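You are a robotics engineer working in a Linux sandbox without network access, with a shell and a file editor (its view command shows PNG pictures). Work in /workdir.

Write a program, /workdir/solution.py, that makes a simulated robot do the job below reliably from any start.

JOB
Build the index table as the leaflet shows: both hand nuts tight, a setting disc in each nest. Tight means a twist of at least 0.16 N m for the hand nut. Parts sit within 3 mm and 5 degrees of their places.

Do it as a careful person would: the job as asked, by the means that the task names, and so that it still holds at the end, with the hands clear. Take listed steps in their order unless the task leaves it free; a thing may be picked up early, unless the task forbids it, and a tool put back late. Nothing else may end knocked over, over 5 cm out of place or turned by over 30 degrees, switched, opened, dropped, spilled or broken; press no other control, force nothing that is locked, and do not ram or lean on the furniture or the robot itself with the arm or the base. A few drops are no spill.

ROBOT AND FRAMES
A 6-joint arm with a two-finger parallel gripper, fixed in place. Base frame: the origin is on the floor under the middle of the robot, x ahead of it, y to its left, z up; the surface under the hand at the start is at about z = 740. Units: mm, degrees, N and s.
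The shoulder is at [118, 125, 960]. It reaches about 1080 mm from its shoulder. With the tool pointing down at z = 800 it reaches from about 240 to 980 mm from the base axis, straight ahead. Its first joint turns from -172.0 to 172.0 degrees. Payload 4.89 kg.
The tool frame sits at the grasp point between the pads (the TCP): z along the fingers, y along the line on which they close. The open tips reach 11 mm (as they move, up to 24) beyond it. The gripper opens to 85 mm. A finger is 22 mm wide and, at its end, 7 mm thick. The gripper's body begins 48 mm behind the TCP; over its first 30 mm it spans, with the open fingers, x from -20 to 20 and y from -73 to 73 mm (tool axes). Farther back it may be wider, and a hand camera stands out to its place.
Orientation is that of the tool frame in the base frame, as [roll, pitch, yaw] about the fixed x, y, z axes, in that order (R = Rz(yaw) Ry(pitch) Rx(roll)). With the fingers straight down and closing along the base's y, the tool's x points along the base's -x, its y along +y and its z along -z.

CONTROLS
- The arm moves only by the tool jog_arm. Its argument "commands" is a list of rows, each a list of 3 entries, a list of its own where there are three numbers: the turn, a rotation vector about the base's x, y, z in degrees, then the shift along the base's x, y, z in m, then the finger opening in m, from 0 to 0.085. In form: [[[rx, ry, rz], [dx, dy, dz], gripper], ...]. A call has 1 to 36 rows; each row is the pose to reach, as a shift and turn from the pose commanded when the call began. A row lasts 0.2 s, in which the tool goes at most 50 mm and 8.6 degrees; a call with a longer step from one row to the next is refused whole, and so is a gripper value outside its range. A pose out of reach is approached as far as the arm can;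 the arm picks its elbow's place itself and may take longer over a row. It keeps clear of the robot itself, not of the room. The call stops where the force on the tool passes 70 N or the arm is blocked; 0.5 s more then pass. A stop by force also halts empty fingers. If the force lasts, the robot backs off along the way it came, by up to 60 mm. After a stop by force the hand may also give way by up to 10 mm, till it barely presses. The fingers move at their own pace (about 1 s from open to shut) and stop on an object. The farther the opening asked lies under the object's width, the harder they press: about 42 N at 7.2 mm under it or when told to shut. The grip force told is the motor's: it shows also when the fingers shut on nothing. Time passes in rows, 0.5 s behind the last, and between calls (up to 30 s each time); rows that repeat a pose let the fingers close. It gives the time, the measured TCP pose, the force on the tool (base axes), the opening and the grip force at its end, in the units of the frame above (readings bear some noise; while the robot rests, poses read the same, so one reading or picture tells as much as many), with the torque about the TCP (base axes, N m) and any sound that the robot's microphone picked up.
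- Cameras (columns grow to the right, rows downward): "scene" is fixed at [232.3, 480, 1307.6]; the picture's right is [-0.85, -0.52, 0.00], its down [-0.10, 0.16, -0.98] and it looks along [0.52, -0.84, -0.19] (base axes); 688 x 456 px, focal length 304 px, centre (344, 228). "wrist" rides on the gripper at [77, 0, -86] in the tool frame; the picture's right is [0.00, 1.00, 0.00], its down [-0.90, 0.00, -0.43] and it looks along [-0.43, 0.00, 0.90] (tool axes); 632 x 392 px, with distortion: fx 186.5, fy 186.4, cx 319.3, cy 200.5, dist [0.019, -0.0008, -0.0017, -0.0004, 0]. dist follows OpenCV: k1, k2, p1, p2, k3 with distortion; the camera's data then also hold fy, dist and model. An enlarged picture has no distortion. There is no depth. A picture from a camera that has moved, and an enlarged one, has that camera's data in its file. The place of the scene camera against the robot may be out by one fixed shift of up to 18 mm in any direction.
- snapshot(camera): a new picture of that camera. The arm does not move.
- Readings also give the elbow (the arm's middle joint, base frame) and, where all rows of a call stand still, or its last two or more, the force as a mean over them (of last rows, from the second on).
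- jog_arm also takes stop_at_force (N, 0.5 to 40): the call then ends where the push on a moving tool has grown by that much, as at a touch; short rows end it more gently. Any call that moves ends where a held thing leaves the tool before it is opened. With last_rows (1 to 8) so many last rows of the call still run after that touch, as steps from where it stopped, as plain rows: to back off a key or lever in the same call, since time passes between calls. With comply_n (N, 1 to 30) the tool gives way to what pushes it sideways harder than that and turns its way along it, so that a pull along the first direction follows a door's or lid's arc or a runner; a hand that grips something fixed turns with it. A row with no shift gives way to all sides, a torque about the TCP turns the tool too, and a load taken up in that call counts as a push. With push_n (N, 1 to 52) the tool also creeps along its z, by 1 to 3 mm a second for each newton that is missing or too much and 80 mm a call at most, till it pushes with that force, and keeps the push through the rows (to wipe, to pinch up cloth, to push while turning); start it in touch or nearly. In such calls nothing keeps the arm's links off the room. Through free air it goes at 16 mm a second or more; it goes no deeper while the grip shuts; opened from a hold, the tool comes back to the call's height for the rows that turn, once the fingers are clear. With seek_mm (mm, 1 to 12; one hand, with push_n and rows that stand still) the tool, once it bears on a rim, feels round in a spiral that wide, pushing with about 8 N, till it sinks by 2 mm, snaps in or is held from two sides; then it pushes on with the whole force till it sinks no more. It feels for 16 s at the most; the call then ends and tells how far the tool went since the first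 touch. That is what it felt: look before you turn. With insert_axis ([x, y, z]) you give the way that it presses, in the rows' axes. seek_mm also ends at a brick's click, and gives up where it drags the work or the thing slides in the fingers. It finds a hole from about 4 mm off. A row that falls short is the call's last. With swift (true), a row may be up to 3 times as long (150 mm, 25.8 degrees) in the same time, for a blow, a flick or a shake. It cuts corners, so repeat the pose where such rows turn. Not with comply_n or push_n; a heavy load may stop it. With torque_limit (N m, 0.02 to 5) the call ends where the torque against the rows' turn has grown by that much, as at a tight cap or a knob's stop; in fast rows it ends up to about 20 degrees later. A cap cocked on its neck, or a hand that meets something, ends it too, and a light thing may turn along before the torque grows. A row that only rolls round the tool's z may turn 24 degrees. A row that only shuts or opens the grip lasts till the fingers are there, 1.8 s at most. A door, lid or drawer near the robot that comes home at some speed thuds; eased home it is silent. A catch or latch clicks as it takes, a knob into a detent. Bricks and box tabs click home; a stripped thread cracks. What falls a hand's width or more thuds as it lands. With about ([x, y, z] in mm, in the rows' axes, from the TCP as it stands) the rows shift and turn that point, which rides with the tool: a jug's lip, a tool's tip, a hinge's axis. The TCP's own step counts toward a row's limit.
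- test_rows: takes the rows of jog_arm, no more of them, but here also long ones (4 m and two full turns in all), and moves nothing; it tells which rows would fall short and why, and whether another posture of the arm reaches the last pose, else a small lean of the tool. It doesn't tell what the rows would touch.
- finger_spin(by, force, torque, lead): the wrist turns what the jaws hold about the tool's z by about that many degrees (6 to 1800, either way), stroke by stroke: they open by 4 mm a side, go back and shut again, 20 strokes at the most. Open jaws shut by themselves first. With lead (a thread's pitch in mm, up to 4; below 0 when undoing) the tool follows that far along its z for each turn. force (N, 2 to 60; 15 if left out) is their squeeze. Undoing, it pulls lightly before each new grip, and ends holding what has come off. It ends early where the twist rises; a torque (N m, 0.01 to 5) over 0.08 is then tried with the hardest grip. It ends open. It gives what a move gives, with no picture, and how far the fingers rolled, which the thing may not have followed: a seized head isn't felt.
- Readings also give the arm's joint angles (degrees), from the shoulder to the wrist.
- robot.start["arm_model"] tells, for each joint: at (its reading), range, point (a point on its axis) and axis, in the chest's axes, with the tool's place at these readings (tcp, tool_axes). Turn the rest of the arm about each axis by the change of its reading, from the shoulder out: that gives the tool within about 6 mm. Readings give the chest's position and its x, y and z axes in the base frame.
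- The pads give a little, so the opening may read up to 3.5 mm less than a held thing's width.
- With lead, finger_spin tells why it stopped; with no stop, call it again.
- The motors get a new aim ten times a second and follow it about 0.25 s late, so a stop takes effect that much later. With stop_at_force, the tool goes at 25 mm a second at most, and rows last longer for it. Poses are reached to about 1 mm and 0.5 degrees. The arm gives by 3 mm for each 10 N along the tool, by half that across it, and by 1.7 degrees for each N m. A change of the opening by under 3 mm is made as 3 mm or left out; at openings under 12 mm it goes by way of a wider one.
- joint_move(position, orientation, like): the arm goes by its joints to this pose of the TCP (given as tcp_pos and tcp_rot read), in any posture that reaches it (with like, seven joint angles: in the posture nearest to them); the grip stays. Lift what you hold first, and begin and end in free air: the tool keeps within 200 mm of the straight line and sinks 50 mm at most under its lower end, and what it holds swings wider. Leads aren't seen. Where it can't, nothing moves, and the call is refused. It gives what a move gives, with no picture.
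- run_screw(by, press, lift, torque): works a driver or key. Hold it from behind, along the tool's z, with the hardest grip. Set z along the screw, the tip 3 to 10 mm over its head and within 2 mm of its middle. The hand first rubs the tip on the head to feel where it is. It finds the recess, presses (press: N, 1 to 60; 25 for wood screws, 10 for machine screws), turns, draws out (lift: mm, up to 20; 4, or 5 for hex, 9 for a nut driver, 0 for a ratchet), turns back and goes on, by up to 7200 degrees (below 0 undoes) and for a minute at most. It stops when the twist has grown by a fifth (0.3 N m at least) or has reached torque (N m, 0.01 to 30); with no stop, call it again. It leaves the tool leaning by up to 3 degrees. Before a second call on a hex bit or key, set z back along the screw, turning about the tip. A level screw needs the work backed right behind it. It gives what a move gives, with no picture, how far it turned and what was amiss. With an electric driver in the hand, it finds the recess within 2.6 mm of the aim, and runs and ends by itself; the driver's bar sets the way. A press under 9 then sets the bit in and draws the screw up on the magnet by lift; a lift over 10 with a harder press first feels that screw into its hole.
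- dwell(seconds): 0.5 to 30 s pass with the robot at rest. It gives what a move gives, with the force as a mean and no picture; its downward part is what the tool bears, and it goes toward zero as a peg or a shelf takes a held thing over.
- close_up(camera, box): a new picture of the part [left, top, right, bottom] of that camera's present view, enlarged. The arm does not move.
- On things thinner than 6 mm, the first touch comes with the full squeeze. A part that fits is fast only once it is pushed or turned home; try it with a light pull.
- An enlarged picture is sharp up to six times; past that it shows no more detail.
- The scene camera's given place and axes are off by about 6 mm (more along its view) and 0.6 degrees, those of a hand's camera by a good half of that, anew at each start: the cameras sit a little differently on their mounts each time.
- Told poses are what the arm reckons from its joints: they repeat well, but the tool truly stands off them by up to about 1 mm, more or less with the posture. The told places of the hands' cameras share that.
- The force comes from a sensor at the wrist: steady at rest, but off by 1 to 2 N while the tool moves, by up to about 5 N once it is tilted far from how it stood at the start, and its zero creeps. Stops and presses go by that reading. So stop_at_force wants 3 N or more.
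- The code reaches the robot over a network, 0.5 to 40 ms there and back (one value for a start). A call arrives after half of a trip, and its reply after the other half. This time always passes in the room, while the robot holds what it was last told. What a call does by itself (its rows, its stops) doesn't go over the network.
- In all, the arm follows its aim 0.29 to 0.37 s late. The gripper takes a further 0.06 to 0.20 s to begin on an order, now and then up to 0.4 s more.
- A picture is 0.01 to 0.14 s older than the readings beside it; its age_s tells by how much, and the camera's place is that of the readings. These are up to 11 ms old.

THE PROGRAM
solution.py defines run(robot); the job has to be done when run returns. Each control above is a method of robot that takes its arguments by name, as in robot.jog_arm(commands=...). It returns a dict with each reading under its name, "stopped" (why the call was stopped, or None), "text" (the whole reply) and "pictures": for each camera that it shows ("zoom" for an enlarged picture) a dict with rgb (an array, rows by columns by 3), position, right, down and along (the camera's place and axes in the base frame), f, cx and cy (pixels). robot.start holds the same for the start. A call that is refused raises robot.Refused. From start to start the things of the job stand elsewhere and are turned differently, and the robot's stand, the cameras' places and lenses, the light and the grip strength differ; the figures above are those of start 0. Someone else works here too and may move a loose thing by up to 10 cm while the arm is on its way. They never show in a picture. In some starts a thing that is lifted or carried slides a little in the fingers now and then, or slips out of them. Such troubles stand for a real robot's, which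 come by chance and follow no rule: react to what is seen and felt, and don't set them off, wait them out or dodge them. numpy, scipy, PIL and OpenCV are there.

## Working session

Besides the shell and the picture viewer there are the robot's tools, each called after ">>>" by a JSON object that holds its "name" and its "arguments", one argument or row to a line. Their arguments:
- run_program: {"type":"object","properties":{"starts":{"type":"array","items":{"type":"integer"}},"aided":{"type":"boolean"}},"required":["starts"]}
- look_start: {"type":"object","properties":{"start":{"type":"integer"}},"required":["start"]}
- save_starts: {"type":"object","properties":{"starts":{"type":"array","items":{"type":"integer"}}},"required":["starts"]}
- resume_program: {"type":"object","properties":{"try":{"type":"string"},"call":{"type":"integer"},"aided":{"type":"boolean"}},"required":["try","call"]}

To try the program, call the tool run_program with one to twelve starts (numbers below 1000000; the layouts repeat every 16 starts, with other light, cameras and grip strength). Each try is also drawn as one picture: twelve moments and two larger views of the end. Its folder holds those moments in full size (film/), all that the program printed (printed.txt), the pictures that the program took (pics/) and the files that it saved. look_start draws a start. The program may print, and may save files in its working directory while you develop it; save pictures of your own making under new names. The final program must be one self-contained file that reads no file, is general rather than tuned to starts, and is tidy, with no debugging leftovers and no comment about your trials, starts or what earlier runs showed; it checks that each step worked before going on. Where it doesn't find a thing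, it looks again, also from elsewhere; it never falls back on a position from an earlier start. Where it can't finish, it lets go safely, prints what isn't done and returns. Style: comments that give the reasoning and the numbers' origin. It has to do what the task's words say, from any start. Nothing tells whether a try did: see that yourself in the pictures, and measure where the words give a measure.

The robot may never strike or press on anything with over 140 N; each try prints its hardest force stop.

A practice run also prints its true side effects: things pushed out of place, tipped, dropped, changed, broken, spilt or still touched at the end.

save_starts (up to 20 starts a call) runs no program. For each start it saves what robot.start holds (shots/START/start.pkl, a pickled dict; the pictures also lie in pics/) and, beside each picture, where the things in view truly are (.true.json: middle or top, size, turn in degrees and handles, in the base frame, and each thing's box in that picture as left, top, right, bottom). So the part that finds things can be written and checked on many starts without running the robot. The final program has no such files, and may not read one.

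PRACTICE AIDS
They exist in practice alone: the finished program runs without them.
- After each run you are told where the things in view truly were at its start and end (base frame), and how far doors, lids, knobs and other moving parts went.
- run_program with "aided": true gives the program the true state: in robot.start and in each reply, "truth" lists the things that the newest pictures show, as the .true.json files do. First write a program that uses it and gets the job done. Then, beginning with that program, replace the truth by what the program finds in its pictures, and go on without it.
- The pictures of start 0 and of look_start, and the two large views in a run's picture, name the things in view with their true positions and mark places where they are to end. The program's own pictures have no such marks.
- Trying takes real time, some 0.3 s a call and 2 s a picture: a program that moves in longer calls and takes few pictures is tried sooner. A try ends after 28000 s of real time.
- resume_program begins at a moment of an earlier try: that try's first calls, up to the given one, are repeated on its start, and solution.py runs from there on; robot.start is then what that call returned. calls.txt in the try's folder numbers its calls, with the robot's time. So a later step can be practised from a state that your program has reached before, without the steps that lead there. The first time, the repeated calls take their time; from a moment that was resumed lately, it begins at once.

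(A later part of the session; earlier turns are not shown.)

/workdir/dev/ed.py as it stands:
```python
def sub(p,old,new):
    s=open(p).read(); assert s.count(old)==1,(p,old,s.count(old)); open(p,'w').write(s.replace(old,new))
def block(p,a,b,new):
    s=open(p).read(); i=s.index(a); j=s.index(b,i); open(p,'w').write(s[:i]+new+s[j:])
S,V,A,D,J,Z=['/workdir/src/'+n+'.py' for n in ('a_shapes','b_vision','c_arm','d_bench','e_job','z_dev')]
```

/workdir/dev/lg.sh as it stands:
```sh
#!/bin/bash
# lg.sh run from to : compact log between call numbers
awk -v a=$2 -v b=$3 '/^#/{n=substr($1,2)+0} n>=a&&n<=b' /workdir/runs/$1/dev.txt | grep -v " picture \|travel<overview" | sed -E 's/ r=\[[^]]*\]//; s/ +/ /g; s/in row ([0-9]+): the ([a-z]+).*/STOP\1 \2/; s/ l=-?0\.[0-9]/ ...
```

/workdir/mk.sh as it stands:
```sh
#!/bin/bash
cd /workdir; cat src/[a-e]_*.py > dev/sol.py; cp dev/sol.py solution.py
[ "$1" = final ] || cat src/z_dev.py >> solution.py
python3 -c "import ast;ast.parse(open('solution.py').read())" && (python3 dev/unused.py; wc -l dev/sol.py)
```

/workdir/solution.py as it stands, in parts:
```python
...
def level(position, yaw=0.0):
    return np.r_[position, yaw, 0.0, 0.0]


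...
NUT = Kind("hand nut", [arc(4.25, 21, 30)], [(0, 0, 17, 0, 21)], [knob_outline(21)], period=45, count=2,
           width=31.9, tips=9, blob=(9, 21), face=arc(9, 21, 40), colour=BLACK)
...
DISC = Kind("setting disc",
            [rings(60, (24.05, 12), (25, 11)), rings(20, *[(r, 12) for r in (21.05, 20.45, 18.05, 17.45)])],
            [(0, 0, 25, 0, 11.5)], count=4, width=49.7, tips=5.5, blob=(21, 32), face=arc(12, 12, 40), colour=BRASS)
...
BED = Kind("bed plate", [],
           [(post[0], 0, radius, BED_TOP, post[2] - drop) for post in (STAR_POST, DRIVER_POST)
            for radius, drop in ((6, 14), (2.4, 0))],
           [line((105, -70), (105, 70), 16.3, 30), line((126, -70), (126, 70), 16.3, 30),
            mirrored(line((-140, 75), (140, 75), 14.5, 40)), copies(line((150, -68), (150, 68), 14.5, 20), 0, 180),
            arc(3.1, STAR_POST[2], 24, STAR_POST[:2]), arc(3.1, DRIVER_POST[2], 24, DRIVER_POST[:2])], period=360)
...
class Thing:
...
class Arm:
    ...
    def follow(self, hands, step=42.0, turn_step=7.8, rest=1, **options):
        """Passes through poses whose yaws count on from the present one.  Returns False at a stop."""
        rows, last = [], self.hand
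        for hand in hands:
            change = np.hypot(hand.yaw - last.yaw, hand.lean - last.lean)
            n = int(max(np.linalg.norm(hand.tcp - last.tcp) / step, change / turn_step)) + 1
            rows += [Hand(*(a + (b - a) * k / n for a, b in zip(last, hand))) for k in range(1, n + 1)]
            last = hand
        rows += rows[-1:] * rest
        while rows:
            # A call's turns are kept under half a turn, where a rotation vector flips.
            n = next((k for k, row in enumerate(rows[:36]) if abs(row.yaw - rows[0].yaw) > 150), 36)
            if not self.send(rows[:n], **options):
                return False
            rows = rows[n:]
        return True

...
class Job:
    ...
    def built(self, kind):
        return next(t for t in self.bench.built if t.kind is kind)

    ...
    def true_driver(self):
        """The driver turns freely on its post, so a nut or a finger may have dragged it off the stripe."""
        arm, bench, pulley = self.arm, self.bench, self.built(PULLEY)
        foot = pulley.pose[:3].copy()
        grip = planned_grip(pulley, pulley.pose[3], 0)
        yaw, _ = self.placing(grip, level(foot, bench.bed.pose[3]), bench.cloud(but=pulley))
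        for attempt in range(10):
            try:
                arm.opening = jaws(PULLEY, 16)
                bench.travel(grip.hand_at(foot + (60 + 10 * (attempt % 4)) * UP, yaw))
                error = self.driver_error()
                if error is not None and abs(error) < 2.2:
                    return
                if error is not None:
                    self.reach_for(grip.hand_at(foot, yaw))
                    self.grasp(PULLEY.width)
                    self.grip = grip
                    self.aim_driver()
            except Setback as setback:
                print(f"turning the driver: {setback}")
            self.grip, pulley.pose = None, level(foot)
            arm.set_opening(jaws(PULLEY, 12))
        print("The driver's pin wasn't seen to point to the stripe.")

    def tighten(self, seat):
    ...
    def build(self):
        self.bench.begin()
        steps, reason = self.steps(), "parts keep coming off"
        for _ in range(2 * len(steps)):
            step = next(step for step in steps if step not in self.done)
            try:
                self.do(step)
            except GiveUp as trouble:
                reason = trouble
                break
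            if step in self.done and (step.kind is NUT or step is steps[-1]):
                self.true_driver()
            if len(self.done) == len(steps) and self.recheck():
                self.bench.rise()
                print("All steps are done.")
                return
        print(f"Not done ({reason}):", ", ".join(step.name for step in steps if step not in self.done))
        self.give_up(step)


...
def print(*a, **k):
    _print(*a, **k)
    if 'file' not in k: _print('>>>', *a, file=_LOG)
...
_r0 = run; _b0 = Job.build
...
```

>>> {"name": "run_program", "arguments": {
  "starts": [108,111,105,98]
}}

```text
start 108: the program ran to its end; ended at 816 s after 483 calls; force stops 0; side effects: none; picture: runs/054_start108/film.png
truly, at the start (base frame, mm): bed plate middle [423.0, -514.0, 788.0], turned -138.0 degrees; short bush middle [517.0, -330.0, 745.0], turned -132.0 degrees; tall bush middle [369.0, -276.0, 748.0], turned 72.0 degrees; driver wheel middle [151.0, -613.0, 759.0], turned -135.0 degrees; star wheel middle [304.0, -923.0, 755.0], turned -53.0 degrees; toothed pulley middle [298.0, -401.0, 750.0], turned -153.0 degrees; dial plate middle [578.0, -219.0, 753.0], turned -130.0 degrees; disc nest middle [670.0, -387.0, 748.0], turned -145.0 degrees; setting disc middle [79.0, -766.0, 746.0], turned 102.0 degrees; disc nest middle [427.0, -322.0, 748.0], turned 43.0 degrees; setting disc middle [3.0, -825.0, 746.0], turned -94.0 degrees; disc nest middle [842.0, -371.0, 748.0], turned -19.0 degrees; setting disc middle [272.0, -737.0, 746.0], turned -119.0 degrees; disc nest middle [672.0, -82.0, 748.0], turned -58.0 degrees; setting disc middle [143.0, -944.0, 746.0], turned -22.0 degrees; hand nut middle [16.0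, -657.0, 750.0], turned 72.0 degrees
truly, at the end (base frame, mm): bed plate middle [423.0, -514.0, 788.0], turned -138.0 degrees; driver wheel middle [377.0, -555.0, 786.0], turned -137.0 degrees; toothed pulley middle [386.0, -547.0, 808.0], turned -47.0 degrees; dial plate middle [464.0, -477.0, 810.0], turned -138.0 degrees; disc nest middle [515.0, -479.0, 813.0], turned -115.0 degrees; setting disc middle [515.0, -480.0, 823.0], turned 173.0 degrees; disc nest middle [461.0, -529.0, 813.0], turned 43.0 degrees; setting disc middle [411.0, -475.0, 823.0], turned -4.0 degrees; disc nest middle [466.0, -425.0, 813.0], turned -49.0 degrees; setting disc middle [461.0, -529.0, 823.0], turned -104.0 degrees; disc nest middle [412.0, -475.0, 813.0], turned -43.0 degrees; setting disc middle [466.0, -425.0, 823.0], turned 8.0 degrees; hand nut middle [464.0, -477.0, 834.0], turned 113.0 degrees; hand nut middle [386.0, -547.0, 829.0], turned 48.0 degrees
dial plate: the dial plate isn't where it was
All steps are done.

start 111: the program ran to its end; ended at 791 s after 477 calls; force stops 0; side effects: none; picture: runs/054_start111/film.png
truly, at the start (base frame, mm): bed plate middle [427.0, -520.0, 788.0], turned 44.0 degrees; short bush middle [409.0, -317.0, 745.0], turned -47.0 degrees; tall bush middle [436.0, -713.0, 748.0], turned -10.0 degrees; driver wheel middle [217.0, -676.0, 759.0], turned 134.0 degrees; star wheel middle [146.0, -864.0, 755.0], turned 72.0 degrees; toothed pulley middle [579.0, -583.0, 750.0], turned -150.0 degrees; dial plate middle [566.0, -300.0, 753.0], turned -48.0 degrees; disc nest middle [648.0, -442.0, 748.0], turned -117.0 degrees; setting disc middle [37.0, -676.0, 746.0], turned 169.0 degrees;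 disc nest middle [661.0, -158.0, 748.0], turned 159.0 degrees; setting disc middle [-50.0, -840.0, 746.0], turned -157.0 degrees; disc nest middle [751.0, -285.0, 748.0], turned 132.0 degrees; setting disc middle [323.0, -769.0, 746.0], turned 14.0 degrees; disc nest middle [809.0, -589.0, 748.0], turned 39.0 degrees; hand nut middle [266.0, -499.0, 750.0], turned 37.0 degrees; hand nut middle [207.0, -521.0, 750.0], turned 52.0 degrees
truly, at the end (base frame, mm): bed plate middle [427.0, -520.0, 788.0], turned 44.0 degrees; driver wheel middle [470.0, -477.0, 786.0], turned 45.0 degrees; toothed pulley middle [462.0, -485.0, 808.0], turned -137.0 degrees; dial plate middle [387.0, -558.0, 810.0], turned -45.0 degrees; disc nest middle [388.0, -506.0, 813.0], turned -147.0 degrees; setting disc middle [335.0, -558.0, 823.0], turned -101.0 degrees; disc nest middle [439.0, -558.0, 813.0], turned 174.0 degrees; setting disc middle [439.0, -559.0, 823.0], turned -98.0 degrees; disc nest middle [387.0, -610.0, 813.0], turned 87.0 degrees; setting disc middle [387.0, -506.0, 823.0], turned 29.0 degrees; disc nest middle [335.0, -557.0, 813.0], turned -51.0 degrees; setting disc middle [386.0, -610.0, 823.0], turned -76.0 degrees; hand nut middle [462.0, -485.0, 829.0], turned 5.0 degrees; hand nut middle [387.0, -558.0, 834.0], turned 93.0 degrees
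star wheel: the part left the fingers
All steps are done.

start 105: the program ran to its end; ended at 813 s after 472 calls; force stops 0; side effects: none; picture: runs/054_start105/film.png
truly, at the start (base frame, mm): bed plate middle [486.0, -453.0, 788.0], turned -127.0 degrees; short bush middle [574.0, -597.0, 745.0], turned -158.0 degrees; tall bush middle [485.0, -267.0, 748.0], turned 37.0 degrees; driver wheel middle [229.0, -598.0, 759.0], turned -135.0 degrees; star wheel middle [347.0, -677.0, 755.0], turned 42.0 degrees; toothed pulley middle [141.0, -541.0, 750.0], turned 24.0 degrees; dial plate middle [666.0, -232.0, 753.0], turned 136.0 degrees; disc nest middle [928.0, -237.0, 748.0], turned 59.0 degrees; setting disc middle [93.0, -758.0, 746.0], turned 132.0 degrees; disc nest middle [757.0, -318.0, 748.0], turned -135.0 degrees; setting disc middle [96.0, -642.0, 746.0], turned 91.0 degrees; disc nest middle [843.0, -458.0, 748.0], turned 16.0 degrees; setting disc middle [384.0, -790.0, 746.0], turned 141.0 degrees; disc nest middle [809.0, -94.0, 748.0], turned -143.0 degrees; setting disc middle [259.0, -776.0, 746.0], turned -178.0 degrees; hand nut middle [350.0, -344.0, 750.0], turned 148.0 degrees
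truly, at the end (base frame, mm): bed plate middle [486.0, -453.0, 788.0], turned -127.0 degrees; driver wheel middle [449.0, -502.0, 786.0], turned -128.0 degrees; toothed pulley middle [456.0, -493.0, 808.0], turned 141.0 degrees; dial plate middle [519.0, -409.0, 810.0], turned 144.0 degrees; disc nest middle [467.0, -417.0, 813.0], turned 71.0 degrees; setting disc middle [467.0, -417.0, 823.0], turned -138.0 degrees; disc nest middle [527.0, -460.0, 813.0], turned -150.0 degrees; setting disc middle [511.0, -357.0, 823.0], turned 143.0 degrees; disc nest middle [570.0, -401.0, 813.0], turned 47.0 degrees; setting disc middle [527.0, -460.0, 823.0], turned 155.0 degrees; disc nest middle [511.0, -358.0, 813.0], turned -173.0 degrees; setting disc middle [570.0, -401.0, 823.0], turned -103.0 degrees; hand nut middle [456.0, -493.0, 829.0], turned 152.0 degrees; hand nut middle [519.0, -409.0, 834.0], turned 149.0 degrees
setting disc 3: the part left the fingers
All steps are done.

start 98: the program ran to its end; ended at 798 s after 483 calls; force stops 0; side effects: none; picture: runs/054_start98/film.png
truly, at the start (base frame, mm): bed plate middle [475.0, -460.0, 788.0], turned -135.0 degrees; short bush middle [283.0, -351.0, 745.0], turned 46.0 degrees; tall bush middle [388.0, -221.0, 748.0], turned -139.0 degrees; driver wheel middle [207.0, -564.0, 759.0], turned -131.0 degrees; star wheel middle [296.0, -749.0, 755.0], turned -142.0 degrees; toothed pulley middle [344.0, -417.0, 750.0], turned 105.0 degrees; dial plate middle [583.0, -194.0, 753.0], turned -135.0 degrees; disc nest middle [824.0, -365.0, 748.0], turned -20.0 degrees; setting disc middle [89.0, -643.0, 746.0], turned 150.0 degrees; disc nest middle [388.0, -321.0, 748.0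], turned -12.0 degrees; setting disc middle [153.0, -724.0, 746.0], turned -15.0 degrees; disc nest middle [814.0, -183.0, 748.0], turned 67.0 degrees; setting disc middle [187.0, -812.0, 746.0], turned -46.0 degrees; disc nest middle [665.0, -77.0, 748.0], turned 160.0 degrees; setting disc middle [366.0, -900.0, 746.0], turned 96.0 degrees; hand nut middle [58.0, -567.0, 750.0], turned 118.0 degrees
truly, at the end (base frame, mm): bed plate middle [475.0, -460.0, 788.0], turned -135.0 degrees; driver wheel middle [431.0, -503.0, 786.0], turned -137.0 degrees; toothed pulley middle [439.0, -496.0, 808.0], turned 135.0 degrees; dial plate middle [514.0, -422.0, 810.0], turned -135.0 degrees; disc nest middle [566.0, -421.0, 813.0], turned 10.0 degrees; setting disc middle [566.0, -421.0, 823.0], turned -135.0 degrees; disc nest middle [514.0, -473.0, 813.0], turned -12.0 degrees; setting disc middle [513.0, -473.0, 823.0], turned 16.0 degrees; disc nest middle [461.0, -421.0, 813.0], turned 83.0 degrees; setting disc middle [461.0, -421.0, 823.0], turned -1.0 degrees; disc nest middle [514.0, -369.0, 813.0], turned 130.0 degrees; setting disc middle [513.0, -369.0, 823.0], turned 126.0 degrees; hand nut middle [514.0, -422.0, 834.0], turned 155.0 degrees; hand nut middle [439.0, -495.0, 829.0], turned -129.0 degrees
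toothed pulley: the toothed pulley isn't where it was
All steps are done.
```

```bash
cd /workdir && for s in 108 111 105 98; do echo == $s; awk '/^#/{n=$1} /^>>>/{print n, $0}' runs/054_start$s/dev.txt; grep -n "track_bed" runs/054_start$s/dev.txt | grep -E "fit|locate" | cut -c1-220; done
```

```text
== 108
#215 >>> dial plate: the dial plate isn't where it was
#479 >>> All steps are done.
300:   fit track_bed assembly q=0.90 x [ 422.5  -513.63  740.87  222.05    0.      0.  ] d [0.28 0.23 0.   0.08 0.   0.  ]
== 111
#75 >>> star wheel: the part left the fingers
#474 >>> All steps are done.
118:   fit track_bed assembly q=0.87 x [ 426.27 -519.73  740.05   44.12    0.      0.  ] d [-0.44 -0.06  0.    0.13  0.    0.  ]
== 105
#384 >>> setting disc 3: the part left the fingers
#469 >>> All steps are done.
522:   fit track_bed assembly q=0.70 x [ 486.79 -452.68  740.3   233.16    0.      0.  ] d [0.64 0.67 0.   0.37 0.   0.  ]
523:   locate track_bed assembly q=0.59 x [ 519.74 -408.63  797.3   233.52    0.      0.  ] d [-0.03  0.04  0.    0.02]
== 98
#105 >>> toothed pulley: the toothed pulley isn't where it was
#479 >>> All steps are done.
161:   fit track_bed assembly q=0.92 x [ 474.93 -460.06  740.65  224.8     0.      0.  ] d [-0.3  -0.48  0.   -0.01  0.    0.  ]
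```

```bash
cd /workdir && python3 dev/peek.py 054_start108 054_start111 054_start105 054_start98; ls dev | head -80
```

```text
ba0.py
ba1.py
cal.pkl
cal.py
cam.py
data.py
ed.py
last.py
lg.sh
mont.py
motion0.py
mv.py
mv2.py
orth.py
peek.py
qstat.py
rows.pkl
rv.py
sol.py
sol_old.py
src_021
src_032
src_034
src_035
src_036
src_037
src_044
src_053
t1.py
t10.py
t11.py
t12.py
t13.py
t14.py
t15.py
t16.py
t17.py
t18.py
t19.py
t2.py
t20.py
t21.py
t22.py
t23.py
t3.py
t30.py
t31.py
t32.py
t33.py
t4.py
t5.py
t6.py
t7.py
t8.py
t9.py
t_cal.py
t_mask.py
t_part.py
t_rz.py
t_stock.py
t_surv.py
unused.py
vis.py
x0.npy
x_drop.py
x_lay.py
x_limit.py
x_nut.py
x_q.py
x_tip.py
x_turn.pyTraceback (most recent call last):
  File "/workdir/dev/peek.py", line 20, in <module>
    cv2.imwrite('/tmp/m.png',np.vstack([np.hstack(out[k:k+4]) for k in range(0,len(out),4)]))
                             ~~~~~~~~~^^^^^^^^^^^^^^^^^^^^^^^^^^^^^^^^^^^^^^^^^^^^^^^^^^^^^^
    return _nx.concatenate(arrs, 0, dtype=dtype, casting=casting)
           ~~~~~~~~~~~~~~~^^^^^^^^^^^^^^^^^^^^^^^^^^^^^^^^^^^^^^^
ValueError: need at least one array to concatenate
```

```bash
cd /workdir && cat dev/peek.py; python3 dev/peek.py 054 && echo ok
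```

```text
import sys, glob, cv2, numpy as np
out=[]
for run in sys.argv[1:]:
  for d in sorted(glob.glob(f'/workdir/runs/{run}_start*'), key=lambda s:int(s.split('start')[1])):
    fs=sorted(glob.glob(d+'/pics/*_wrist.png'))[1:]
    if len(fs)<2: print(d,'no pair'); continue
    A,B=cv2.imread(fs[0]),cv2.imread(fs[-1])
    a,b=[cv2.GaussianBlur(cv2.cvtColor(i,cv2.COLOR_BGR2GRAY),(0,0),0.8) for i in (A,B)]
    b=np.uint8(np.clip((b-b.mean())*a.std()/b.std()+a.mean(),0,255))
    m=np.zeros_like(a); m[:262]=1
    p=cv2.goodFeaturesToTrack(a,600,0.02,7,mask=m)
    q,st,err=cv2.calcOpticalFlowPyrLK(a,b,p,None,winSize=(17,17),maxLevel=2)
    r,_,_=cv2.calcOpticalFlowPyrLK(b,a,q,None,winSize=(17,17),maxLevel=2)
    ok=(st[:,0]>0)&(np.linalg.norm(r-p,axis=2)[:,0]<0.2)&(err[:,0]<9); p,q=p[ok,0],q[ok,0]
    H,_=cv2.findHomography(p,q,cv2.RANSAC,0.5); res=q-cv2.perspectiveTransform(p[None],H)[0]; n=np.linalg.norm(res,axis=1)
    print(d.split('/')[-1],len(p),'pts; raw p95 %.2f; residual p95 %.2f; >0.7px:'%(np.percentile(np.linalg.norm(q-p,axis=1),95),np.percentile(n,95)),(n>0.7).sum())
    for pt,k in zip(p,n): cv2.circle(B,tuple(int(v) for v in pt),2,(0,0,255) if k>0.7 else (0,200,0),-1)
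    cv2.putText(B,d.split('start')[1],(130,80),0,0.7,(255,0,0),2); out.append(B[60:310,120:520])
while len(out)%4: out.append(out[0]*0)
cv2.imwrite('/tmp/m.png',np.vstack([np.hstack(out[k:k+4]) for k in range(0,len(out),4)]))
054_start98 262 pts; raw p95 2.56; residual p95 0.61; >0.7px: 10
054_start105 270 pts; raw p95 2.43; residual p95 0.56; >0.7px: 8
054_start108 343 pts; raw p95 2.02; residual p95 0.54; >0.7px: 8
054_start111 282 pts; raw p95 1.81; residual p95 0.54; >0.7px: 5
ok
```

```bash
cd /workdir && awk '/^#/{n=$1} /^>>>/{print n, $0}' runs/053_start108/dev.txt | cut -c1-200 | head -30; dev/lg.sh 053_start108 330 350 200; sed -n 340,350p runs/053_start108/calls.txt; cat dev/t33.py; cat dev/rv.py
```

```text
#341 >>> disc nest 4: the part left the fingers
#355 >>> disc nest 1, seen again: the disc nest doesn't sit right
#371 >>> hunt #366 wide [ 461. -529.] [[423.0, -454.0, 814.0], [457.0, -544.0, 814.0], [514.0, -537.0, 783.0], [459.0, -563.0, 777.0]]
#379 >>> hunt #374 at [ 423. -454.  814.] best 0.71 up [ 423. -455.   65.    0.    0.    0.]
#384 >>> disc nest 1: the fingers met something on the way down
#402 >>> hunt #397 at [ 274. -304.  755.] best 0.04 up [ 291. -298.   40.    0.    9.   48.]
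#410 >>> hunt #405 at [ 318. -260.  755.] best 0.07 side [ 313. -276.    3.  156.    0.    0.]
#418 >>> hunt #413 wide [ 423. -455.] [[423.0, -455.0, 814.0], [457.0, -544.0, 813.0], [390.0, -450.0, 789.0], [543.0, -518.0, 768.0]]
#426 >>> hunt #421 at [ 423. -455.  814.] best 0.71 up [ 423. -455.   65.    0.    0.    0.]
#430 >>> disc nest 1: the fingers met something on the way down
#449 >>> hunt #444 at [ 276. -301.  755.] best 0.05 up [ 298. -287.   40.    0.   36.   34.]
#457 >>> hunt #452 at [ 319. -260.  755.] best 0.04 side [ 312. -275.    4.  263.    0.    0.]
#465 >>> hunt #460 at [ 365. -215.  755.] best 0.10 side [ 368. -202.   -4.  135.    0.    0.]
#473 >>> hunt #468 wide [ 423. -455.] [[423.0, -455.0, 814.0], [457.0, -544.0, 813.0], [392.0, -447.0, 789.0], [380.0, -472.0, 783.0]]
#481 >>> hunt #476 at [ 423. -455.  814.] best 0.71 up [ 423. -455.   65.    0.    0.    0.]
#494 >>> disc nest 2, seen again: the disc nest doesn't sit right
#510 >>> hunt #505 at [ 275. -302.  755.] best 0.07 up [ 298. -291.   35.    0.   19.   33.]
#518 >>> hunt #513 at [ 318. -260.  755.] best 0.07 side [ 314. -275.    6.  155.    0.    0.]
#526 >>> hunt #521 at [ 368. -212.  755.] best 0.10 side [ 370. -200.   -5.  315.    0.    0.]
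#534 >>> hunt #529 wide [ 461. -529.] [[509.0, -492.0, 814.0], [457.0, -544.0, 814.0], [458.0, -566.0, 775.0], [512.0, -538.0, 783.0]]
#542 >>> hunt #537 at [ 509. -492.  814.] best 0.68 up [ 509. -492.   65.    0.    0.    0.]
#546 >>> disc nest 1: the fingers met something on the way down
#564 >>> hunt #559 at [ 318. -260.  755.] best 0.08 side [ 314. -275.    6.  155.    0.    0.]
#572 >>> hunt #567 at [ 275. -302.  755.] best 0.04 up [ 301. -283.   34.    0.   38.   31.]
#580 >>> hunt #575 wide [ 510. -492.] [[509.0, -492.0, 814.0], [457.0, -544.0, 814.0], [516.0, -535.0, 781.0], [476.0, -563.0, 784.0]]
#588 >>> hunt #583 at [ 509. -492.  814.] best 0.68 up [ 509. -492.   65.    0.    0.    0.]
#601 >>> disc nest 3, seen again: the disc nest doesn't sit right
#617 >>> hunt #612 at [ 279. -299.  755.] best 0.04 up [ 292. -298.   36.    0.    9.   48.]
#625 >>> hunt #620 at [ 319. -259.  755.] best 0.04 up [ 317. -283.   28.    0.   29.   26.]
#633 >>> hunt #628 at [ 368. -212.  755.] best 0.10 side [ 370. -200.   -5.  135.    0.    0.]
#330 lower<thread_on n=3 p=[ 465.6 -425.2 829.3] y=120.0 e=[-0.1 -0.1 2. ] F=[-0.5, -0.3, 1.9] T=[0.0, -0.11, 0.02] w=56.5 STOP3 force
#331 set_opening<release n=1 p=[ 465.6 -425.2 829.4] y=120.1 e=[0. 0. 0.1] F=[-0.8, -0.1, 1.1] T=[0.04, -0.1, 0.02] w=68.4 
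#332 inspect<put_on n=2 p=[ 465.5 -425.3 877.9] y=120.1 e=[-0.1 -0.1 -0.4] F=[-0.7, -0.3, 0.4] T=[0.06, -0.1, 0.01] w=68.4 
#333 inspect<put_on n=3 p=[ 465.5 -425.3 877.9] y=120.1 e=[-0.1 -0.1 -0.3] F=[-0.5, -0.4, 0.5] T=[0.09, -0.08, 0.0] w=85.3 
 locate inspect disc nest q=0.80 x [ 465.58 -425.03 806.31 0. 0. 0. ] d [-0.44 0.35 0. 0. ]
 refine inspect disc nest q=0.80 x [ 465.61 -425.09 806.21 0. -0.08 -0.01] d [ 0.03 -0.06 -0.1 0. -0.08 -0.01]
#335 travel<pick n=16 p=[671.7 -84.3 812. ] y=157.5 e=[ 0.1 0. -0.3] F=[-0.5, -0.7, 1.0] T=[0.12, -0.08, 0.01] w=85.3 
 locate sight disc nest q=0.72 x [672.09 -81.79 741.31 0. 0. 0. ] d [0.46 2.52 0. 0. ]
 locate sight disc nest q=0.39 x [669.63 -81.02 741.31 0. 0. 0. ] d [-2. 3.29 0. 0. ]
#337 pick<take n=4 p=[671.7 -81.5 789.5] y=157.5 e=[-0.4 0.3 0.5] F=[0.1, -0.1, 1.3] T=[0.03, 0.01, 0.02] w=74.5 
#338 reach_for<pick n=6 p=[672.4 -81.6 764.8] y=157.5 e=[0.3 0.2 0.3] F=[-0.4, 0.4, 1.6] T=[-0.03, -0.05, 0.02] w=74.5 
 locate pick disc nest q=0.74 x [672.14 -81.98 741.31 0. 0. 0. ] d [ 0.05 -0.2 0. 0. ]
#340 set_opening<grasp n=1 p=[672.4 -81.7 765. ] y=157.6 e=[0.2 0. 0.4] F=[-0.2, 0.4, 1.4] T=[-0.04, -0.03, 0.02] w=56.5 
#341 travel<carry n=28 p=[ 441.7 -429.6 881.4] y=172.7 e=[30. 45.2 29.4] F=[-0.1, 0.4, 0.8] T=[-0.02, -0.02, 0.01] w=14.4 STOP23 held
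>>> disc nest 4: the part left the fingers
#342 set_opening<let_go n=1 p=[ 441.4 -429.7 881.3] y=170.8 e=[-0.3 -0.1 -0.1] F=[0.2, -0.1, 0.6] T=[0.04, 0.03, 0.01] w=70.9 
#343 rise<let_go n=1 p=[ 441.6 -429.8 911.6] y=170.8 e=[ 0. -0.2 0.3] F=[-0.1, 0.1, 0.3] T=[0.02, -0.02, 0.0] w=70.9 
340 573.4 s jog_arm
341 578.6 s jog_arm
342 580.2 s jog_arm
343 581.1 s jog_arm
344 585.0 s jog_arm
345 585.1 s close_up
346 588.1 s jog_arm
347 588.1 s close_up
348 591.0 s jog_arm
349 591.1 s close_up
350 596.7 s jog_arm
from rv import *
import os, time
rng=np.random.default_rng(1)
for d in sorted(glob.glob('/workdir/runs/0[2345]*/hunts.pkl')):
    run=d.split('/')[-2]
    I=[i for i in pickle.load(open(d,'rb')) if len(i)==8 and i[3] is not None and apart(i[2],i[6])<110]
    if not I: continue
    try: L,V,F=views(run)
    except Exception as e: continue
    ns,kind,spot,seat,tt,table,bed,things=I[0]
    close=[L[n] for n in ns]
    b=Bench.__new__(Bench); b.table=table; b.loose=[]; b.bed=Thing(BED,bed.copy())
    b.built=[Thing(KINDS[n],p.copy()) for n,p in things if p[2]>table+10 and apart(p,bed)<130]
    if run=='053_start108': b.update(b.bed,bed+level([-6.5,-14.1,0])); bed=b.bed.pose.copy()
    work=b.assembly(b.bed); s=f'{run} {len(b.built)}'
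    for k in range(3):
        pose,share=fit(close,work.kind,bed+level(3*heading(120*k),rng.uniform(-1,1)),[5,5,0,2,0,0],(6,4,3,2,1.2,0.8))
        s+=' %s q=%.2f'%((pose-bed)[[0,1,3]].round(1),share)
    for dial in (t for t in b.built if t.kind is DIAL):
        y=dial.pose[3]
        for off in (-3,0,3):
            b.update(dial,level(dial.pose[:3],y+off))
            pose,share=locate(close[1],b.assembly(dial).kind,dial.pose,1,np.arange(-30,31,2.5)/5,b.solids(but=dial))
            s+=' | %.1f q=%.2f'%(pose[3]-y,share)
    print(s,flush=True)
"""Load views of a run."""
import pickle, json, glob, sys, numpy as np, cv2
sys.path.insert(0,'/workdir/dev')
from sol import *
np.set_printoptions(precision=2, suppress=True, linewidth=200)
def views(run):
    d='/workdir/runs/'+run
    V,F=pickle.load(open(d+'/views.pkl','rb'))
    files=sorted(glob.glob(d+'/pics/*_zoom.png'),key=lambda f:int(f.split('/')[-1].split('_')[0]))
    assert len(files)==len(V),(len(files),len(V))
    class L(dict):
        def __missing__(s,n):
            k=[v[0] for v in V].index(n); f=files[k]; j=json.load(open(f[:-3]+'json'))
            j['rgb']=cv2.imread(f)[:,:,::-1].copy()
            s[n]=View(j,*V[k][2:5],np.r_[V[k][5],0,0][:8]); s[n].who=V[k][1]; return s[n]
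    return L(),V,F
KINDS={k.name:k for k in (*PARTS,BED)}
def draw(v,things,solids=(),col=(0,255,0)):
    im=np.ascontiguousarray(v.rgb[:,:,::-1]).copy()
    for t in things:
        p,_=t.edges(); s=v.sees(p,[*solids,*t.solids()])
        for u in v.project(p[s]): cv2.circle(im,(int(round(u[0]*8)),int(round(u[1]*8))),10,col,-1,cv2.LINE_AA,3)
    return im
```

```bash
cd /workdir && cat dev/x_drop.py | head -80; grep -n "stock missing" runs/053_start108/dev.txt | cut -c1-700 | head -3; grep -n "fit calibrate" runs/053_start108/dev.txt
```

```text
# ---- fault injection: lets a part go on its way to its seat
_RNG = [None]; _DROP = [None]; _DONE = set()
_p0 = Job.put_on
def _put(self, thing, step):
    if _RNG[0] is None: _RNG[0] = np.random.default_rng(int(self.arm.wide.rgb.sum()))
    _DROP[0] = None
    if step.name not in _DONE and _RNG[0].random() < _P.get(step.kind.name, 0.3): _DROP[0] = (step.seat(), _RNG[0].uniform(0, 120))
    _DONE.add(step.name)
    try: _p0(self, thing, step)
    finally: _DROP[0] = None
Job.put_on = _put
_s1 = Arm.send
def _send(self, hands, **o):
    if _DROP[0] and self.holding and _who() == 'travel<carry' and apart(hands[-1].tcp, _DROP[0][0]) < 8:
        seat, d = _DROP[0]; _DROP[0] = None
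        k = next((k for k, h in enumerate(hands) if apart(h.tcp, seat) < d + 40), len(hands) - 1)
        hands = (hands + hands[-1:] * 3)[:min(36, k + 4)]
        real = self.robot.jog_arm; w = min(85, self.holding + 14) / 1000; self.holding = None
        class R:
            Refused = self.robot.Refused
            def jog_arm(s, commands, **o): return real(commands=[[a, b, w if i >= k else c] for i, (a, b, c) in enumerate(commands)], **o)
        robot, self.robot = self.robot, R()
        try: _s1(self, hands, **o)
        finally: self.robot = robot
        raise Setback('injected drop at %d mm' % d)
    return _s1(self, hands, **o)
Arm.send = _send
_P = {'tall bush': .35, 'short bush': .35, 'driver wheel': .2, 'star wheel': .2, 'toothed pulley': .35, 'hand nut': .3, 'dial plate': .2, 'disc nest': .2, 'setting disc': .2}
22:   stock missing [] [('toothed pulley', 297.0, -401.0), ('driver wheel', 158.0, -605.0), ('short bush', 517.0, -330.0), ('tall bush', 368.0, -276.0), ('hand nut', 15.0, -656.0), ('hand nut', 491.0, -623.0), ('star wheel', 304.0, -922.0), ('disc nest', 670.0, -388.0), ('disc nest', 428.0, -323.0), ('setting disc', 271.0, -737.0), ('setting disc', 77.0, -766.0), ('dial plate', 578.0, -220.0), ('setting disc', 142.0, -943.0), ('disc nest', 842.0, -372.0), ('setting disc', 2.0, -825.0), ('disc nest', 672.0, -84.0)] strays []
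451:   stock missing [] [('disc nest', 330.0, -309.0), ('setting disc', 271.0, -738.0), ('setting disc', 77.0, -766.0), ('setting disc', 141.0, -944.0), ('setting disc', 1.0, -825.0)] strays []
468:   stock missing ['disc nest'] [('disc nest', 331.0, -309.0), ('setting disc', 77.0, -766.0), ('setting disc', 270.0, -737.0), ('setting disc', 141.0, -943.0), ('setting disc', 1.0, -825.0)] strays []
21:   fit calibrate bed plate q=0.88 x [ 422.79 -514.25  741.31  222.07    0.      0.     -0.18    0.73    5.43   -0.04   -0.08   -0.01    0.04    0.13] d [ 0.42  2.54  1.31  0.07  0.    0.   -0.18  0.73  5.43 -0.04 -0.08 -0.01  0.04  0.13]
```

```bash
cd /workdir && grep -E "locate inspect|check_work|driver_error" runs/053_start108/dev.txt | sed -n 1,60p | cut -c1-170 | head -50
```

```text
#40 picture check_work<put_on
   fit check_work assembly q=0.95 x [ 422.73 -514.27  741.31  222.03    0.      0.  ] d [-0.05 -0.02  0.   -0.03  0.    0.  ]
   locate inspect tall bush q=0.73 x [ 463.98 -477.17  758.31  222.06    0.      0.  ] d [0.38 0.25 0.   0.  ]
#55 picture check_work<put_on
   fit check_work assembly q=0.91 x [ 422.82 -514.18  741.31  222.11    0.      0.  ] d [0.05 0.08 0.   0.06 0.   0.  ]
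   locate inspect short bush q=0.94 x [ 385.95 -547.34  758.31  222.08    0.      0.  ] d [0.27 0.4  0.   0.  ]
#70 picture check_work<put_on
   fit check_work assembly q=0.79 x [ 423.2  -513.73  741.31  222.18    0.      0.  ] d [0.41 0.5  0.   0.1  0.   0.  ]
   locate inspect driver wheel q=0.79 x [ 385.97 -547.59  768.31  221.27    0.      0.  ] d [ 0.29  0.14  0.   -0.81]
#95 picture check_work<put_on
   fit check_work assembly q=0.88 x [ 422.86 -514.15  741.31  222.13    0.      0.  ] d [0.07 0.08 0.   0.05 0.   0.  ]
   locate inspect star wheel q=0.99 x [ 464.03 -477.09  774.31  222.5     0.      0.  ] d [0.41 0.28 0.   0.42]
#110 picture check_work<put_on
   fit check_work assembly q=0.87 x [ 423.   -513.45  741.31  222.39    0.      0.  ] d [0.21 0.78 0.   0.32 0.   0.  ]
#114 picture driver_error<aim_driver
   locate driver_error driver wheel q=0.87 x [ 386.11 -547.3   768.31  580.88    0.      0.  ] d [  0.3    0.23   0.   359.5 ]
   fit driver_error driver wheel q=0.82 x [ 386.2  -547.11  768.13  581.01   -0.44   -0.07] d [ 0.09  0.19 -0.18  0.13 -0.44 -0.07]
   locate inspect toothed pulley q=0.97 x [ 385.46 -547.16  799.31  222.19    0.      0.  ] d [-0.35  0.38  0.    0.  ]
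#126 picture check_work<put_on
   fit check_work assembly q=0.92 x [ 423.05 -513.98  741.31  221.96    0.      0.  ] d [ 0.19 -0.02  0.   -0.23  0.    0.  ]
   locate inspect hand nut q=0.94 x [ 385.91 -547.88  819.81  226.39    0.      0.  ] d [ 0.08 -0.38  0.    4.28]
#195 picture driver_error<true_driver
   locate driver_error driver wheel q=0.73 x [ 385.78 -547.17  768.31  940.44    0.      0.  ] d [ -0.05   0.33   0.   359.5 ]
   fit driver_error driver wheel q=0.74 x [ 385.81 -547.13  768.33  940.44   -0.1     0.04] d [ 0.03  0.04  0.02 -0.   -0.1   0.04]
#203 picture check_work<put_on
   fit check_work assembly q=0.88 x [ 422.67 -514.3   741.31  222.01    0.      0.  ] d [-0.25 -0.34  0.   -0.1   0.    0.  ]
   locate inspect dial plate q=0.84 x [ 463.62 -477.42  798.31  222.42    0.      0.  ] d [-0.04 -0.19  0.    0.34]
#218 picture check_work<put_on
   fit check_work assembly q=0.88 x [ 422.54 -514.51  741.31  221.85    0.      0.  ] d [-0.29 -0.42  0.   -0.22  0.    0.  ]
   locate inspect hand nut q=0.94 x [ 463.96 -477.13  824.81  242.      0.      0.  ] d [ 0.35  0.3   0.   20.  ]
#289 picture driver_error<true_driver
   locate driver_error driver wheel q=0.81 x [ 385.6  -546.81  768.31 1300.58    0.      0.  ] d [  0.02   0.88   0.   360.26]
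   fit driver_error driver wheel q=0.74 x [ 385.56 -546.87  768.48 1300.49    0.07    0.13] d [-0.04 -0.06  0.17 -0.1   0.07  0.13]
#297 picture check_work<put_on
   fit check_work assembly q=0.89 x [ 422.9  -513.88  741.31  222.      0.      0.  ] d [0.16 0.35 0.   0.01 0.   0.  ]
   locate inspect disc nest q=0.80 x [ 461.04 -529.52  806.31    0.      0.      0.  ] d [-0.2  -0.27  0.    0.  ]
#312 picture check_work<put_on
   fit check_work assembly q=0.78 x [ 422.53 -513.97  741.31  221.91    0.      0.  ] d [-0.26  0.14  0.   -0.09  0.    0.  ]
   locate inspect disc nest q=0.80 x [ 515.9  -479.69  806.31    0.      0.      0.  ] d [0.36 0.04 0.   0.  ]
#327 picture check_work<put_on
   fit check_work assembly q=0.72 x [ 422.39 -514.07  741.31  221.81    0.      0.  ] d [-0.31 -0.01  0.   -0.15  0.    0.  ]
   locate inspect disc nest q=0.80 x [ 465.58 -425.03  806.31    0.      0.      0.  ] d [-0.44  0.35  0.    0.  ]
   locate inspect disc nest q=0.19 x [ 454.4  -535.77  806.31    0.      0.      0.  ] d [-6.62 -6.5   0.    0.  ]
   locate inspect disc nest q=0.29 x [ 508.5  -486.53  806.31    0.      0.      0.  ] d [-6.96 -6.71  0.    0.  ]
   locate inspect disc nest q=0.09 x [ 471.77 -432.17  806.31    0.      0.      0.  ] d [ 5.76 -6.79  0.    0.  ]
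#666 picture check_work<put_on
   fit check_work assembly q=0.14 x [ 423.03 -513.4   741.31  221.72    0.      0.  ] d [ 0.44  0.66  0.   -0.19  0.    0.  ]
#693 picture check_work<put_on
   fit check_work assembly q=0.17 x [ 423.41 -514.19  741.31  222.36    0.      0.  ] d [ 0.82 -0.13  0.    0.45  0.    0.  ]
#742 picture check_work<put_on
```

```bash
cd /workdir && cat > dev/x_resume108.py <<'EOF'

# ---- harness: restores the state of a try before a resume
def _restored_build(self):
    bench, arm = self.bench, self.arm
    arm.opening = arm.width
    arm.mount = np.array([-0.18, 0.73, 5.43, -0.04, -0.08, -0.01, 0.04, 0.13]); bench.table = 741.31
    bench.bed = Thing(BED, level(np.array([422.7, -514.1, 741.31]), 222.0))
    steps = self.steps()
    for step in steps[:11]:
        t = Thing(step.kind, step.seat()); bench.built.append(t); self.done[step] = t
    bench.built[6].pose[3] = 222.4
    bench.built[5].pose[3] = 226.4; bench.built[7].pose[3] = 242.0
    for x, y in ((271, -737), (77, -766), (142, -943), (2, -825)):
        bench.loose.append(Thing(DISC, level(np.array([x, y, 741.31]))))
    self.steps = lambda: steps
    bench.begin = lambda: None
    _b0(self)
Job.build = _restored_build
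def run(robot):
    robot.start['pictures'] = robot.snapshot(camera='wrist')['pictures']
    try: _r0(robot)
    finally: _pk.dump((_R, None), open('rows.pkl', 'wb')); _pk.dump((_V, _F), open('views.pkl', 'wb')); _pk.dump(_I, open('hunts.pkl', 'wb'))
EOF
./mk.sh && cat dev/x_resume108.py >> solution.py
```

```text
1794 dev/sol.py
```

>>> {"name": "resume_program", "arguments": {
  "try": "053_start108",
  "call": 343
}}

```text
start 108: the program ran to its end; ended at 1227 s after 303 calls; force stops 0; side effects: none; picture: runs/055_start108/film.png
truly, at the start (base frame, mm): bed plate middle [423.0, -514.0, 788.0], turned -138.0 degrees; short bush middle [517.0, -330.0, 745.0], turned -132.0 degrees; tall bush middle [369.0, -276.0, 748.0], turned 72.0 degrees; driver wheel middle [151.0, -613.0, 759.0], turned -135.0 degrees; star wheel middle [304.0, -923.0, 755.0], turned -53.0 degrees; toothed pulley middle [298.0, -401.0, 750.0], turned -153.0 degrees; dial plate middle [578.0, -219.0, 753.0], turned -130.0 degrees; disc nest middle [670.0, -387.0, 748.0], turned -145.0 degrees; setting disc middle [79.0, -766.0, 746.0], turned 102.0 degrees; disc nest middle [427.0, -322.0, 748.0], turned 43.0 degrees; setting disc middle [3.0, -825.0, 746.0], turned -94.0 degrees; disc nest middle [842.0, -371.0, 748.0], turned -19.0 degrees; setting disc middle [272.0, -737.0, 746.0], turned -119.0 degrees; disc nest middle [672.0, -82.0, 748.0], turned -58.0 degrees; setting disc middle [143.0, -944.0, 746.0], turned -22.0 degrees; hand nut middle [16.0, -657.0, 750.0], turned 72.0 degrees
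truly, at the end (base frame, mm): bed plate middle [417.0, -528.0, 788.0], turned -138.0 degrees; driver wheel middle [372.0, -569.0, 786.0], turned -138.0 degrees; toothed pulley middle [380.0, -561.0, 808.0], turned -48.0 degrees; dial plate middle [457.0, -492.0, 810.0], turned -136.0 degrees; disc nest middle [509.0, -492.0, 813.0], turned -113.0 degrees; setting disc middle [509.0, -492.0, 823.0], turned 176.0 degrees; disc nest middle [457.0, -543.0, 813.0], turned 44.0 degrees; setting disc middle [406.0, -492.0, 823.0], turned -4.0 degrees; disc nest middle [458.0, -440.0, 813.0], turned -14.0 degrees; setting disc middle [457.0, -543.0, 823.0], turned -104.0 degrees; disc nest middle [406.0, -491.0, 813.0], turned -131.0 degrees; setting disc middle [457.0, -440.0, 823.0], turned 24.0 degrees; hand nut middle [457.0, -491.0, 834.0], turned 107.0 degrees; hand nut middle [380.0, -562.0, 829.0], turned 46.0 degrees; leaflet middle [655.0, -680.0, 873.0], turned -139.0 degrees
disc nest 3, seen again: the disc nest doesn't sit right
setting disc 3: the part left the fingers
All steps are done.
```

```bash
cd /workdir && ./mk.sh && awk '/^#/{n=$1} /^>>>/{print n, $0}' runs/055_start108/dev.txt | cut -c1-200; grep -E "track_bed" runs/055_start108/dev.txt | grep -E "fit|locate" | cut -c1-200
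```

```text
1794 dev/sol.py
#29 >>> disc nest 3, seen again: the disc nest doesn't sit right
#55 >>> hunt #50 at [ 275. -302.  755.] best 0.05 up [ 298. -284.   37.    0.   36.   38.]
#63 >>> hunt #58 at [ 325. -252.  755.] best 0.03 side [ 327. -240.    5.  135.    0.    0.]
#71 >>> hunt #66 wide [ 457. -439.] [[423.0, -455.0, 814.0], [455.0, -537.0, 820.0], [542.0, -485.0, 770.0], [538.0, -521.0, 767.0]]
#79 >>> hunt #74 at [ 423. -455.  814.] best 0.73 up [ 423. -455.   64.    0.    0.    0.]
#183 >>> setting disc 3: the part left the fingers
#211 >>> hunt #206 at [ 300. -278.  755.] best -0.31 side [ 307. -259.    1.  143.    0.    0.]
#219 >>> hunt #214 wide [ 353. -577.] [[331.0, -596.0, 786.0], [446.0, -546.0, 836.0], [309.0, -594.0, 784.0], [312.0, -558.0, 781.0]]
#227 >>> hunt #222 at [ 331. -596.  786.] best 0.70 up [ 330. -597.   39.    0.  -15.    5.]
#302 >>> All steps are done.
   fit track_bed assembly q=0.55 x [ 416.44 -528.15  741.31  222.11    0.      0.  ] d [0.75 1.27 0.   0.62 0.   0.  ]
   locate track_bed assembly q=0.57 x [ 457.04 -491.19  798.31  225.11    0.      0.  ] d [-0.2   0.08  0.    2.6 ]
   fit track_bed assembly q=0.76 x [ 416.25 -528.22  741.31  222.02    0.      0.  ] d [0.6  0.48 0.   0.15 0.   0.  ]
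   locate track_bed assembly q=0.73 x [ 457.   -491.32  798.31  224.77    0.      0.  ] d [-0.11  0.08  0.   -0.26]
   fit track_bed assembly q=0.70 x [ 416.14 -528.27  741.31  222.01    0.      0.  ] d [-0.25 -0.34  0.   -0.28  0.    0.  ]
   locate track_bed assembly q=0.53 x [ 456.87 -491.87  798.31  224.52    0.      0.  ] d [-0.14 -0.42  0.   -0.24]
```

View /workdir/runs/055_start108/film.png

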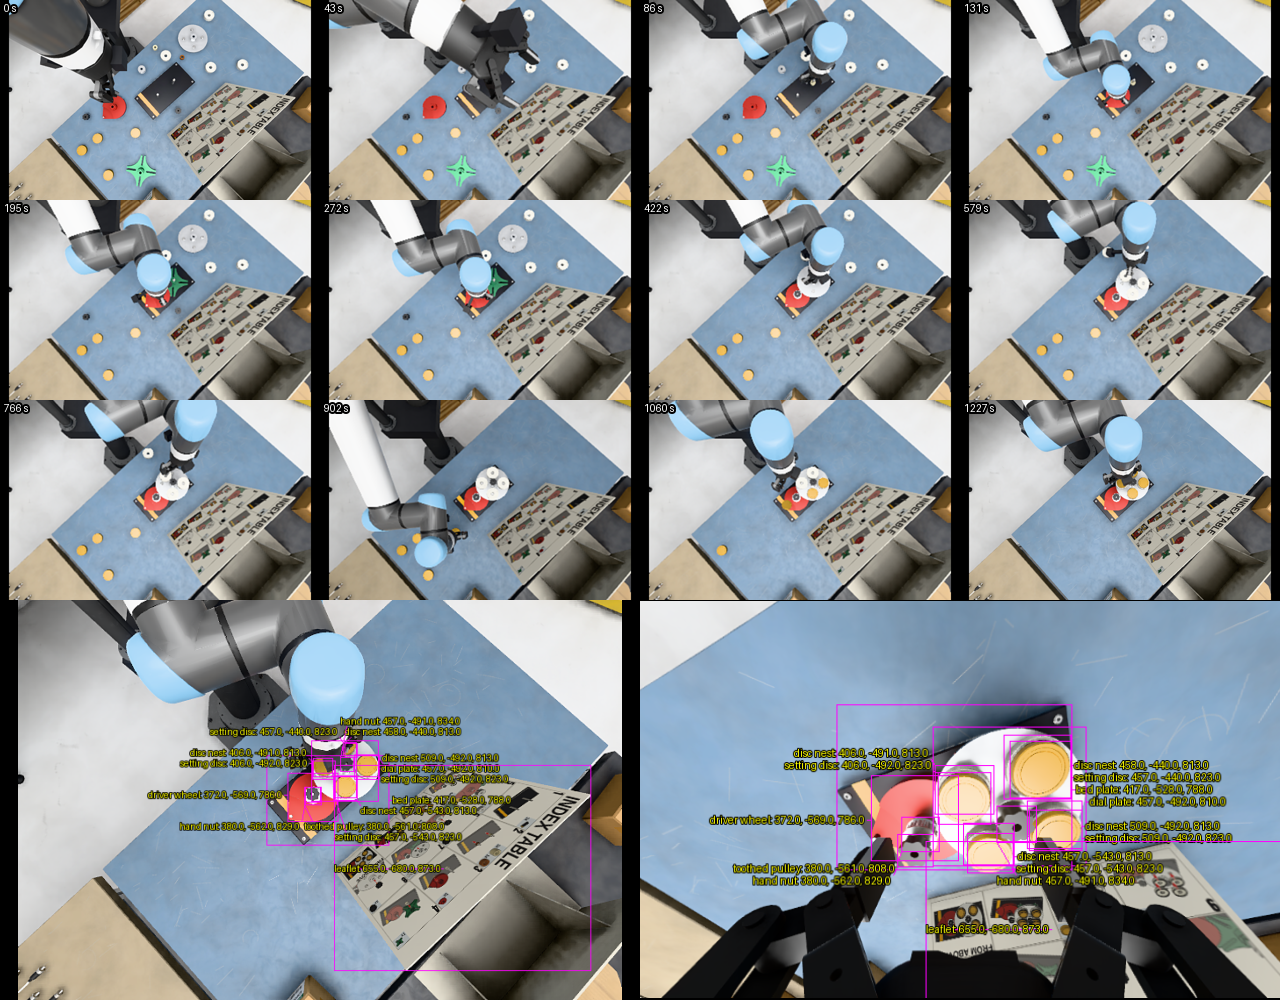

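```bash
cd /workdir && PYTHONPATH=dev python3 - <<'EOF'
from ed import *
sub(J, '''        """The driver turns freely on its post, so a nut or a finger may have dragged it off the stripe."""
''', '''        """The driver turns freely on its post, so a nut or a finger may have dragged it off the stripe.
        Returns whether its pin is seen to point there."""
''')
sub(J, '''                if error is not None and abs(error) < 2.2:
                    return
''', '''                if error is not None and abs(error) < 2.2:
                    return True
''')
sub(J, '''        print("The driver's pin wasn't seen to point to the stripe.")
''', '''        return False
''')
sub(J, '''        steps, reason = self.steps(), "parts keep coming off"
''', '''        steps, reason, aimed = self.steps(), "parts keep coming off", False
''')
sub(J, '''            if step in self.done and (step.kind is NUT or step is steps[-1]):
                self.true_driver()
''', '''            if step in self.done and (step.kind is NUT or len(self.done) == len(steps)):
                aimed = self.true_driver()
''')
sub(J, '''                print("All steps are done.")
''', '''                print("All steps are done." if aimed else "Not done: turning the driver's pin to the stripe.")
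''')
EOF
./mk.sh final && tail -45 solution.py && awk 'length>120' solution.py | wc -l; python3 -m pycodestyle --max-line-length=120 solution.py 2>&1 | head; python3 -m pyflakes solution.py 2>&1 | head; grep -nE "open\(|pickle|truth|import " solution.py; grep -nEi "#.*(start [0-9]|trial|earlier run|debug|todo|layout)" solution.py; md5sum solution.py; mkdir -p dev/src_056 && cp src/*.py dev/src_056/
```

```text
1795 dev/sol.py
                on_post("short bush", SHORT_BUSH, DRIVER_POST, 17),
                on_post("driver wheel", DRIVER, DRIVER_POST, 27),
                on_post("star wheel", STAR, STAR_POST, 33),
                on_post("toothed pulley", PULLEY, DRIVER_POST, 58),
                on_post("hand nut on the driver post", NUT, DRIVER_POST, 78.5),
                on_post("dial plate", DIAL, STAR_POST, 57),
                on_post("hand nut on the star post", NUT, STAR_POST, 83.5),
                *[on_peg(NEST, k, 8, 8) for k in range(4)],
                *[on_peg(DISC, k, 19.7, 4.3) for k in range(4)]]

    def give_up(self, step):
        """Leaves the hand empty and clear.  A part that can't be taken to a free spot is lowered till it bears."""
        try:
            self.let_go(step)
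        except (Setback, GiveUp):
            if self.arm.holding:
                self.arm.feel(self.arm.hand.moved(-150 * UP), 5)
            self.arm.set_opening(jaws(step.kind, 14))
            self.bench.rise()

    def build(self):
        self.bench.begin()
        steps, reason, aimed = self.steps(), "parts keep coming off", False
        for _ in range(2 * len(steps)):
            step = next(step for step in steps if step not in self.done)
            try:
                self.do(step)
            except GiveUp as trouble:
                reason = trouble
                break
            if step in self.done and (step.kind is NUT or len(self.done) == len(steps)):
                aimed = self.true_driver()
            if len(self.done) == len(steps) and self.recheck():
                self.bench.rise()
                print("All steps are done." if aimed else "Not done: turning the driver's pin to the stripe.")
                return
        print(f"Not done ({reason}):", ", ".join(step.name for step in steps if step not in self.done))
        self.give_up(step)


def run(robot):
    try:
        Job(robot).build()
    except (GiveUp, Setback) as reason:
        print("Not done:", reason)
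0
python3.13: No module named pycodestyle
python3.13: No module named pyflakes
10:from collections import namedtuple
11:from dataclasses import dataclass, replace
12:from itertools import product
14:import cv2
15:import numpy as np
16:from scipy.spatial.transform import Rotation
d3aa2820a3d879772cf7276057fc50c3  solution.py
```

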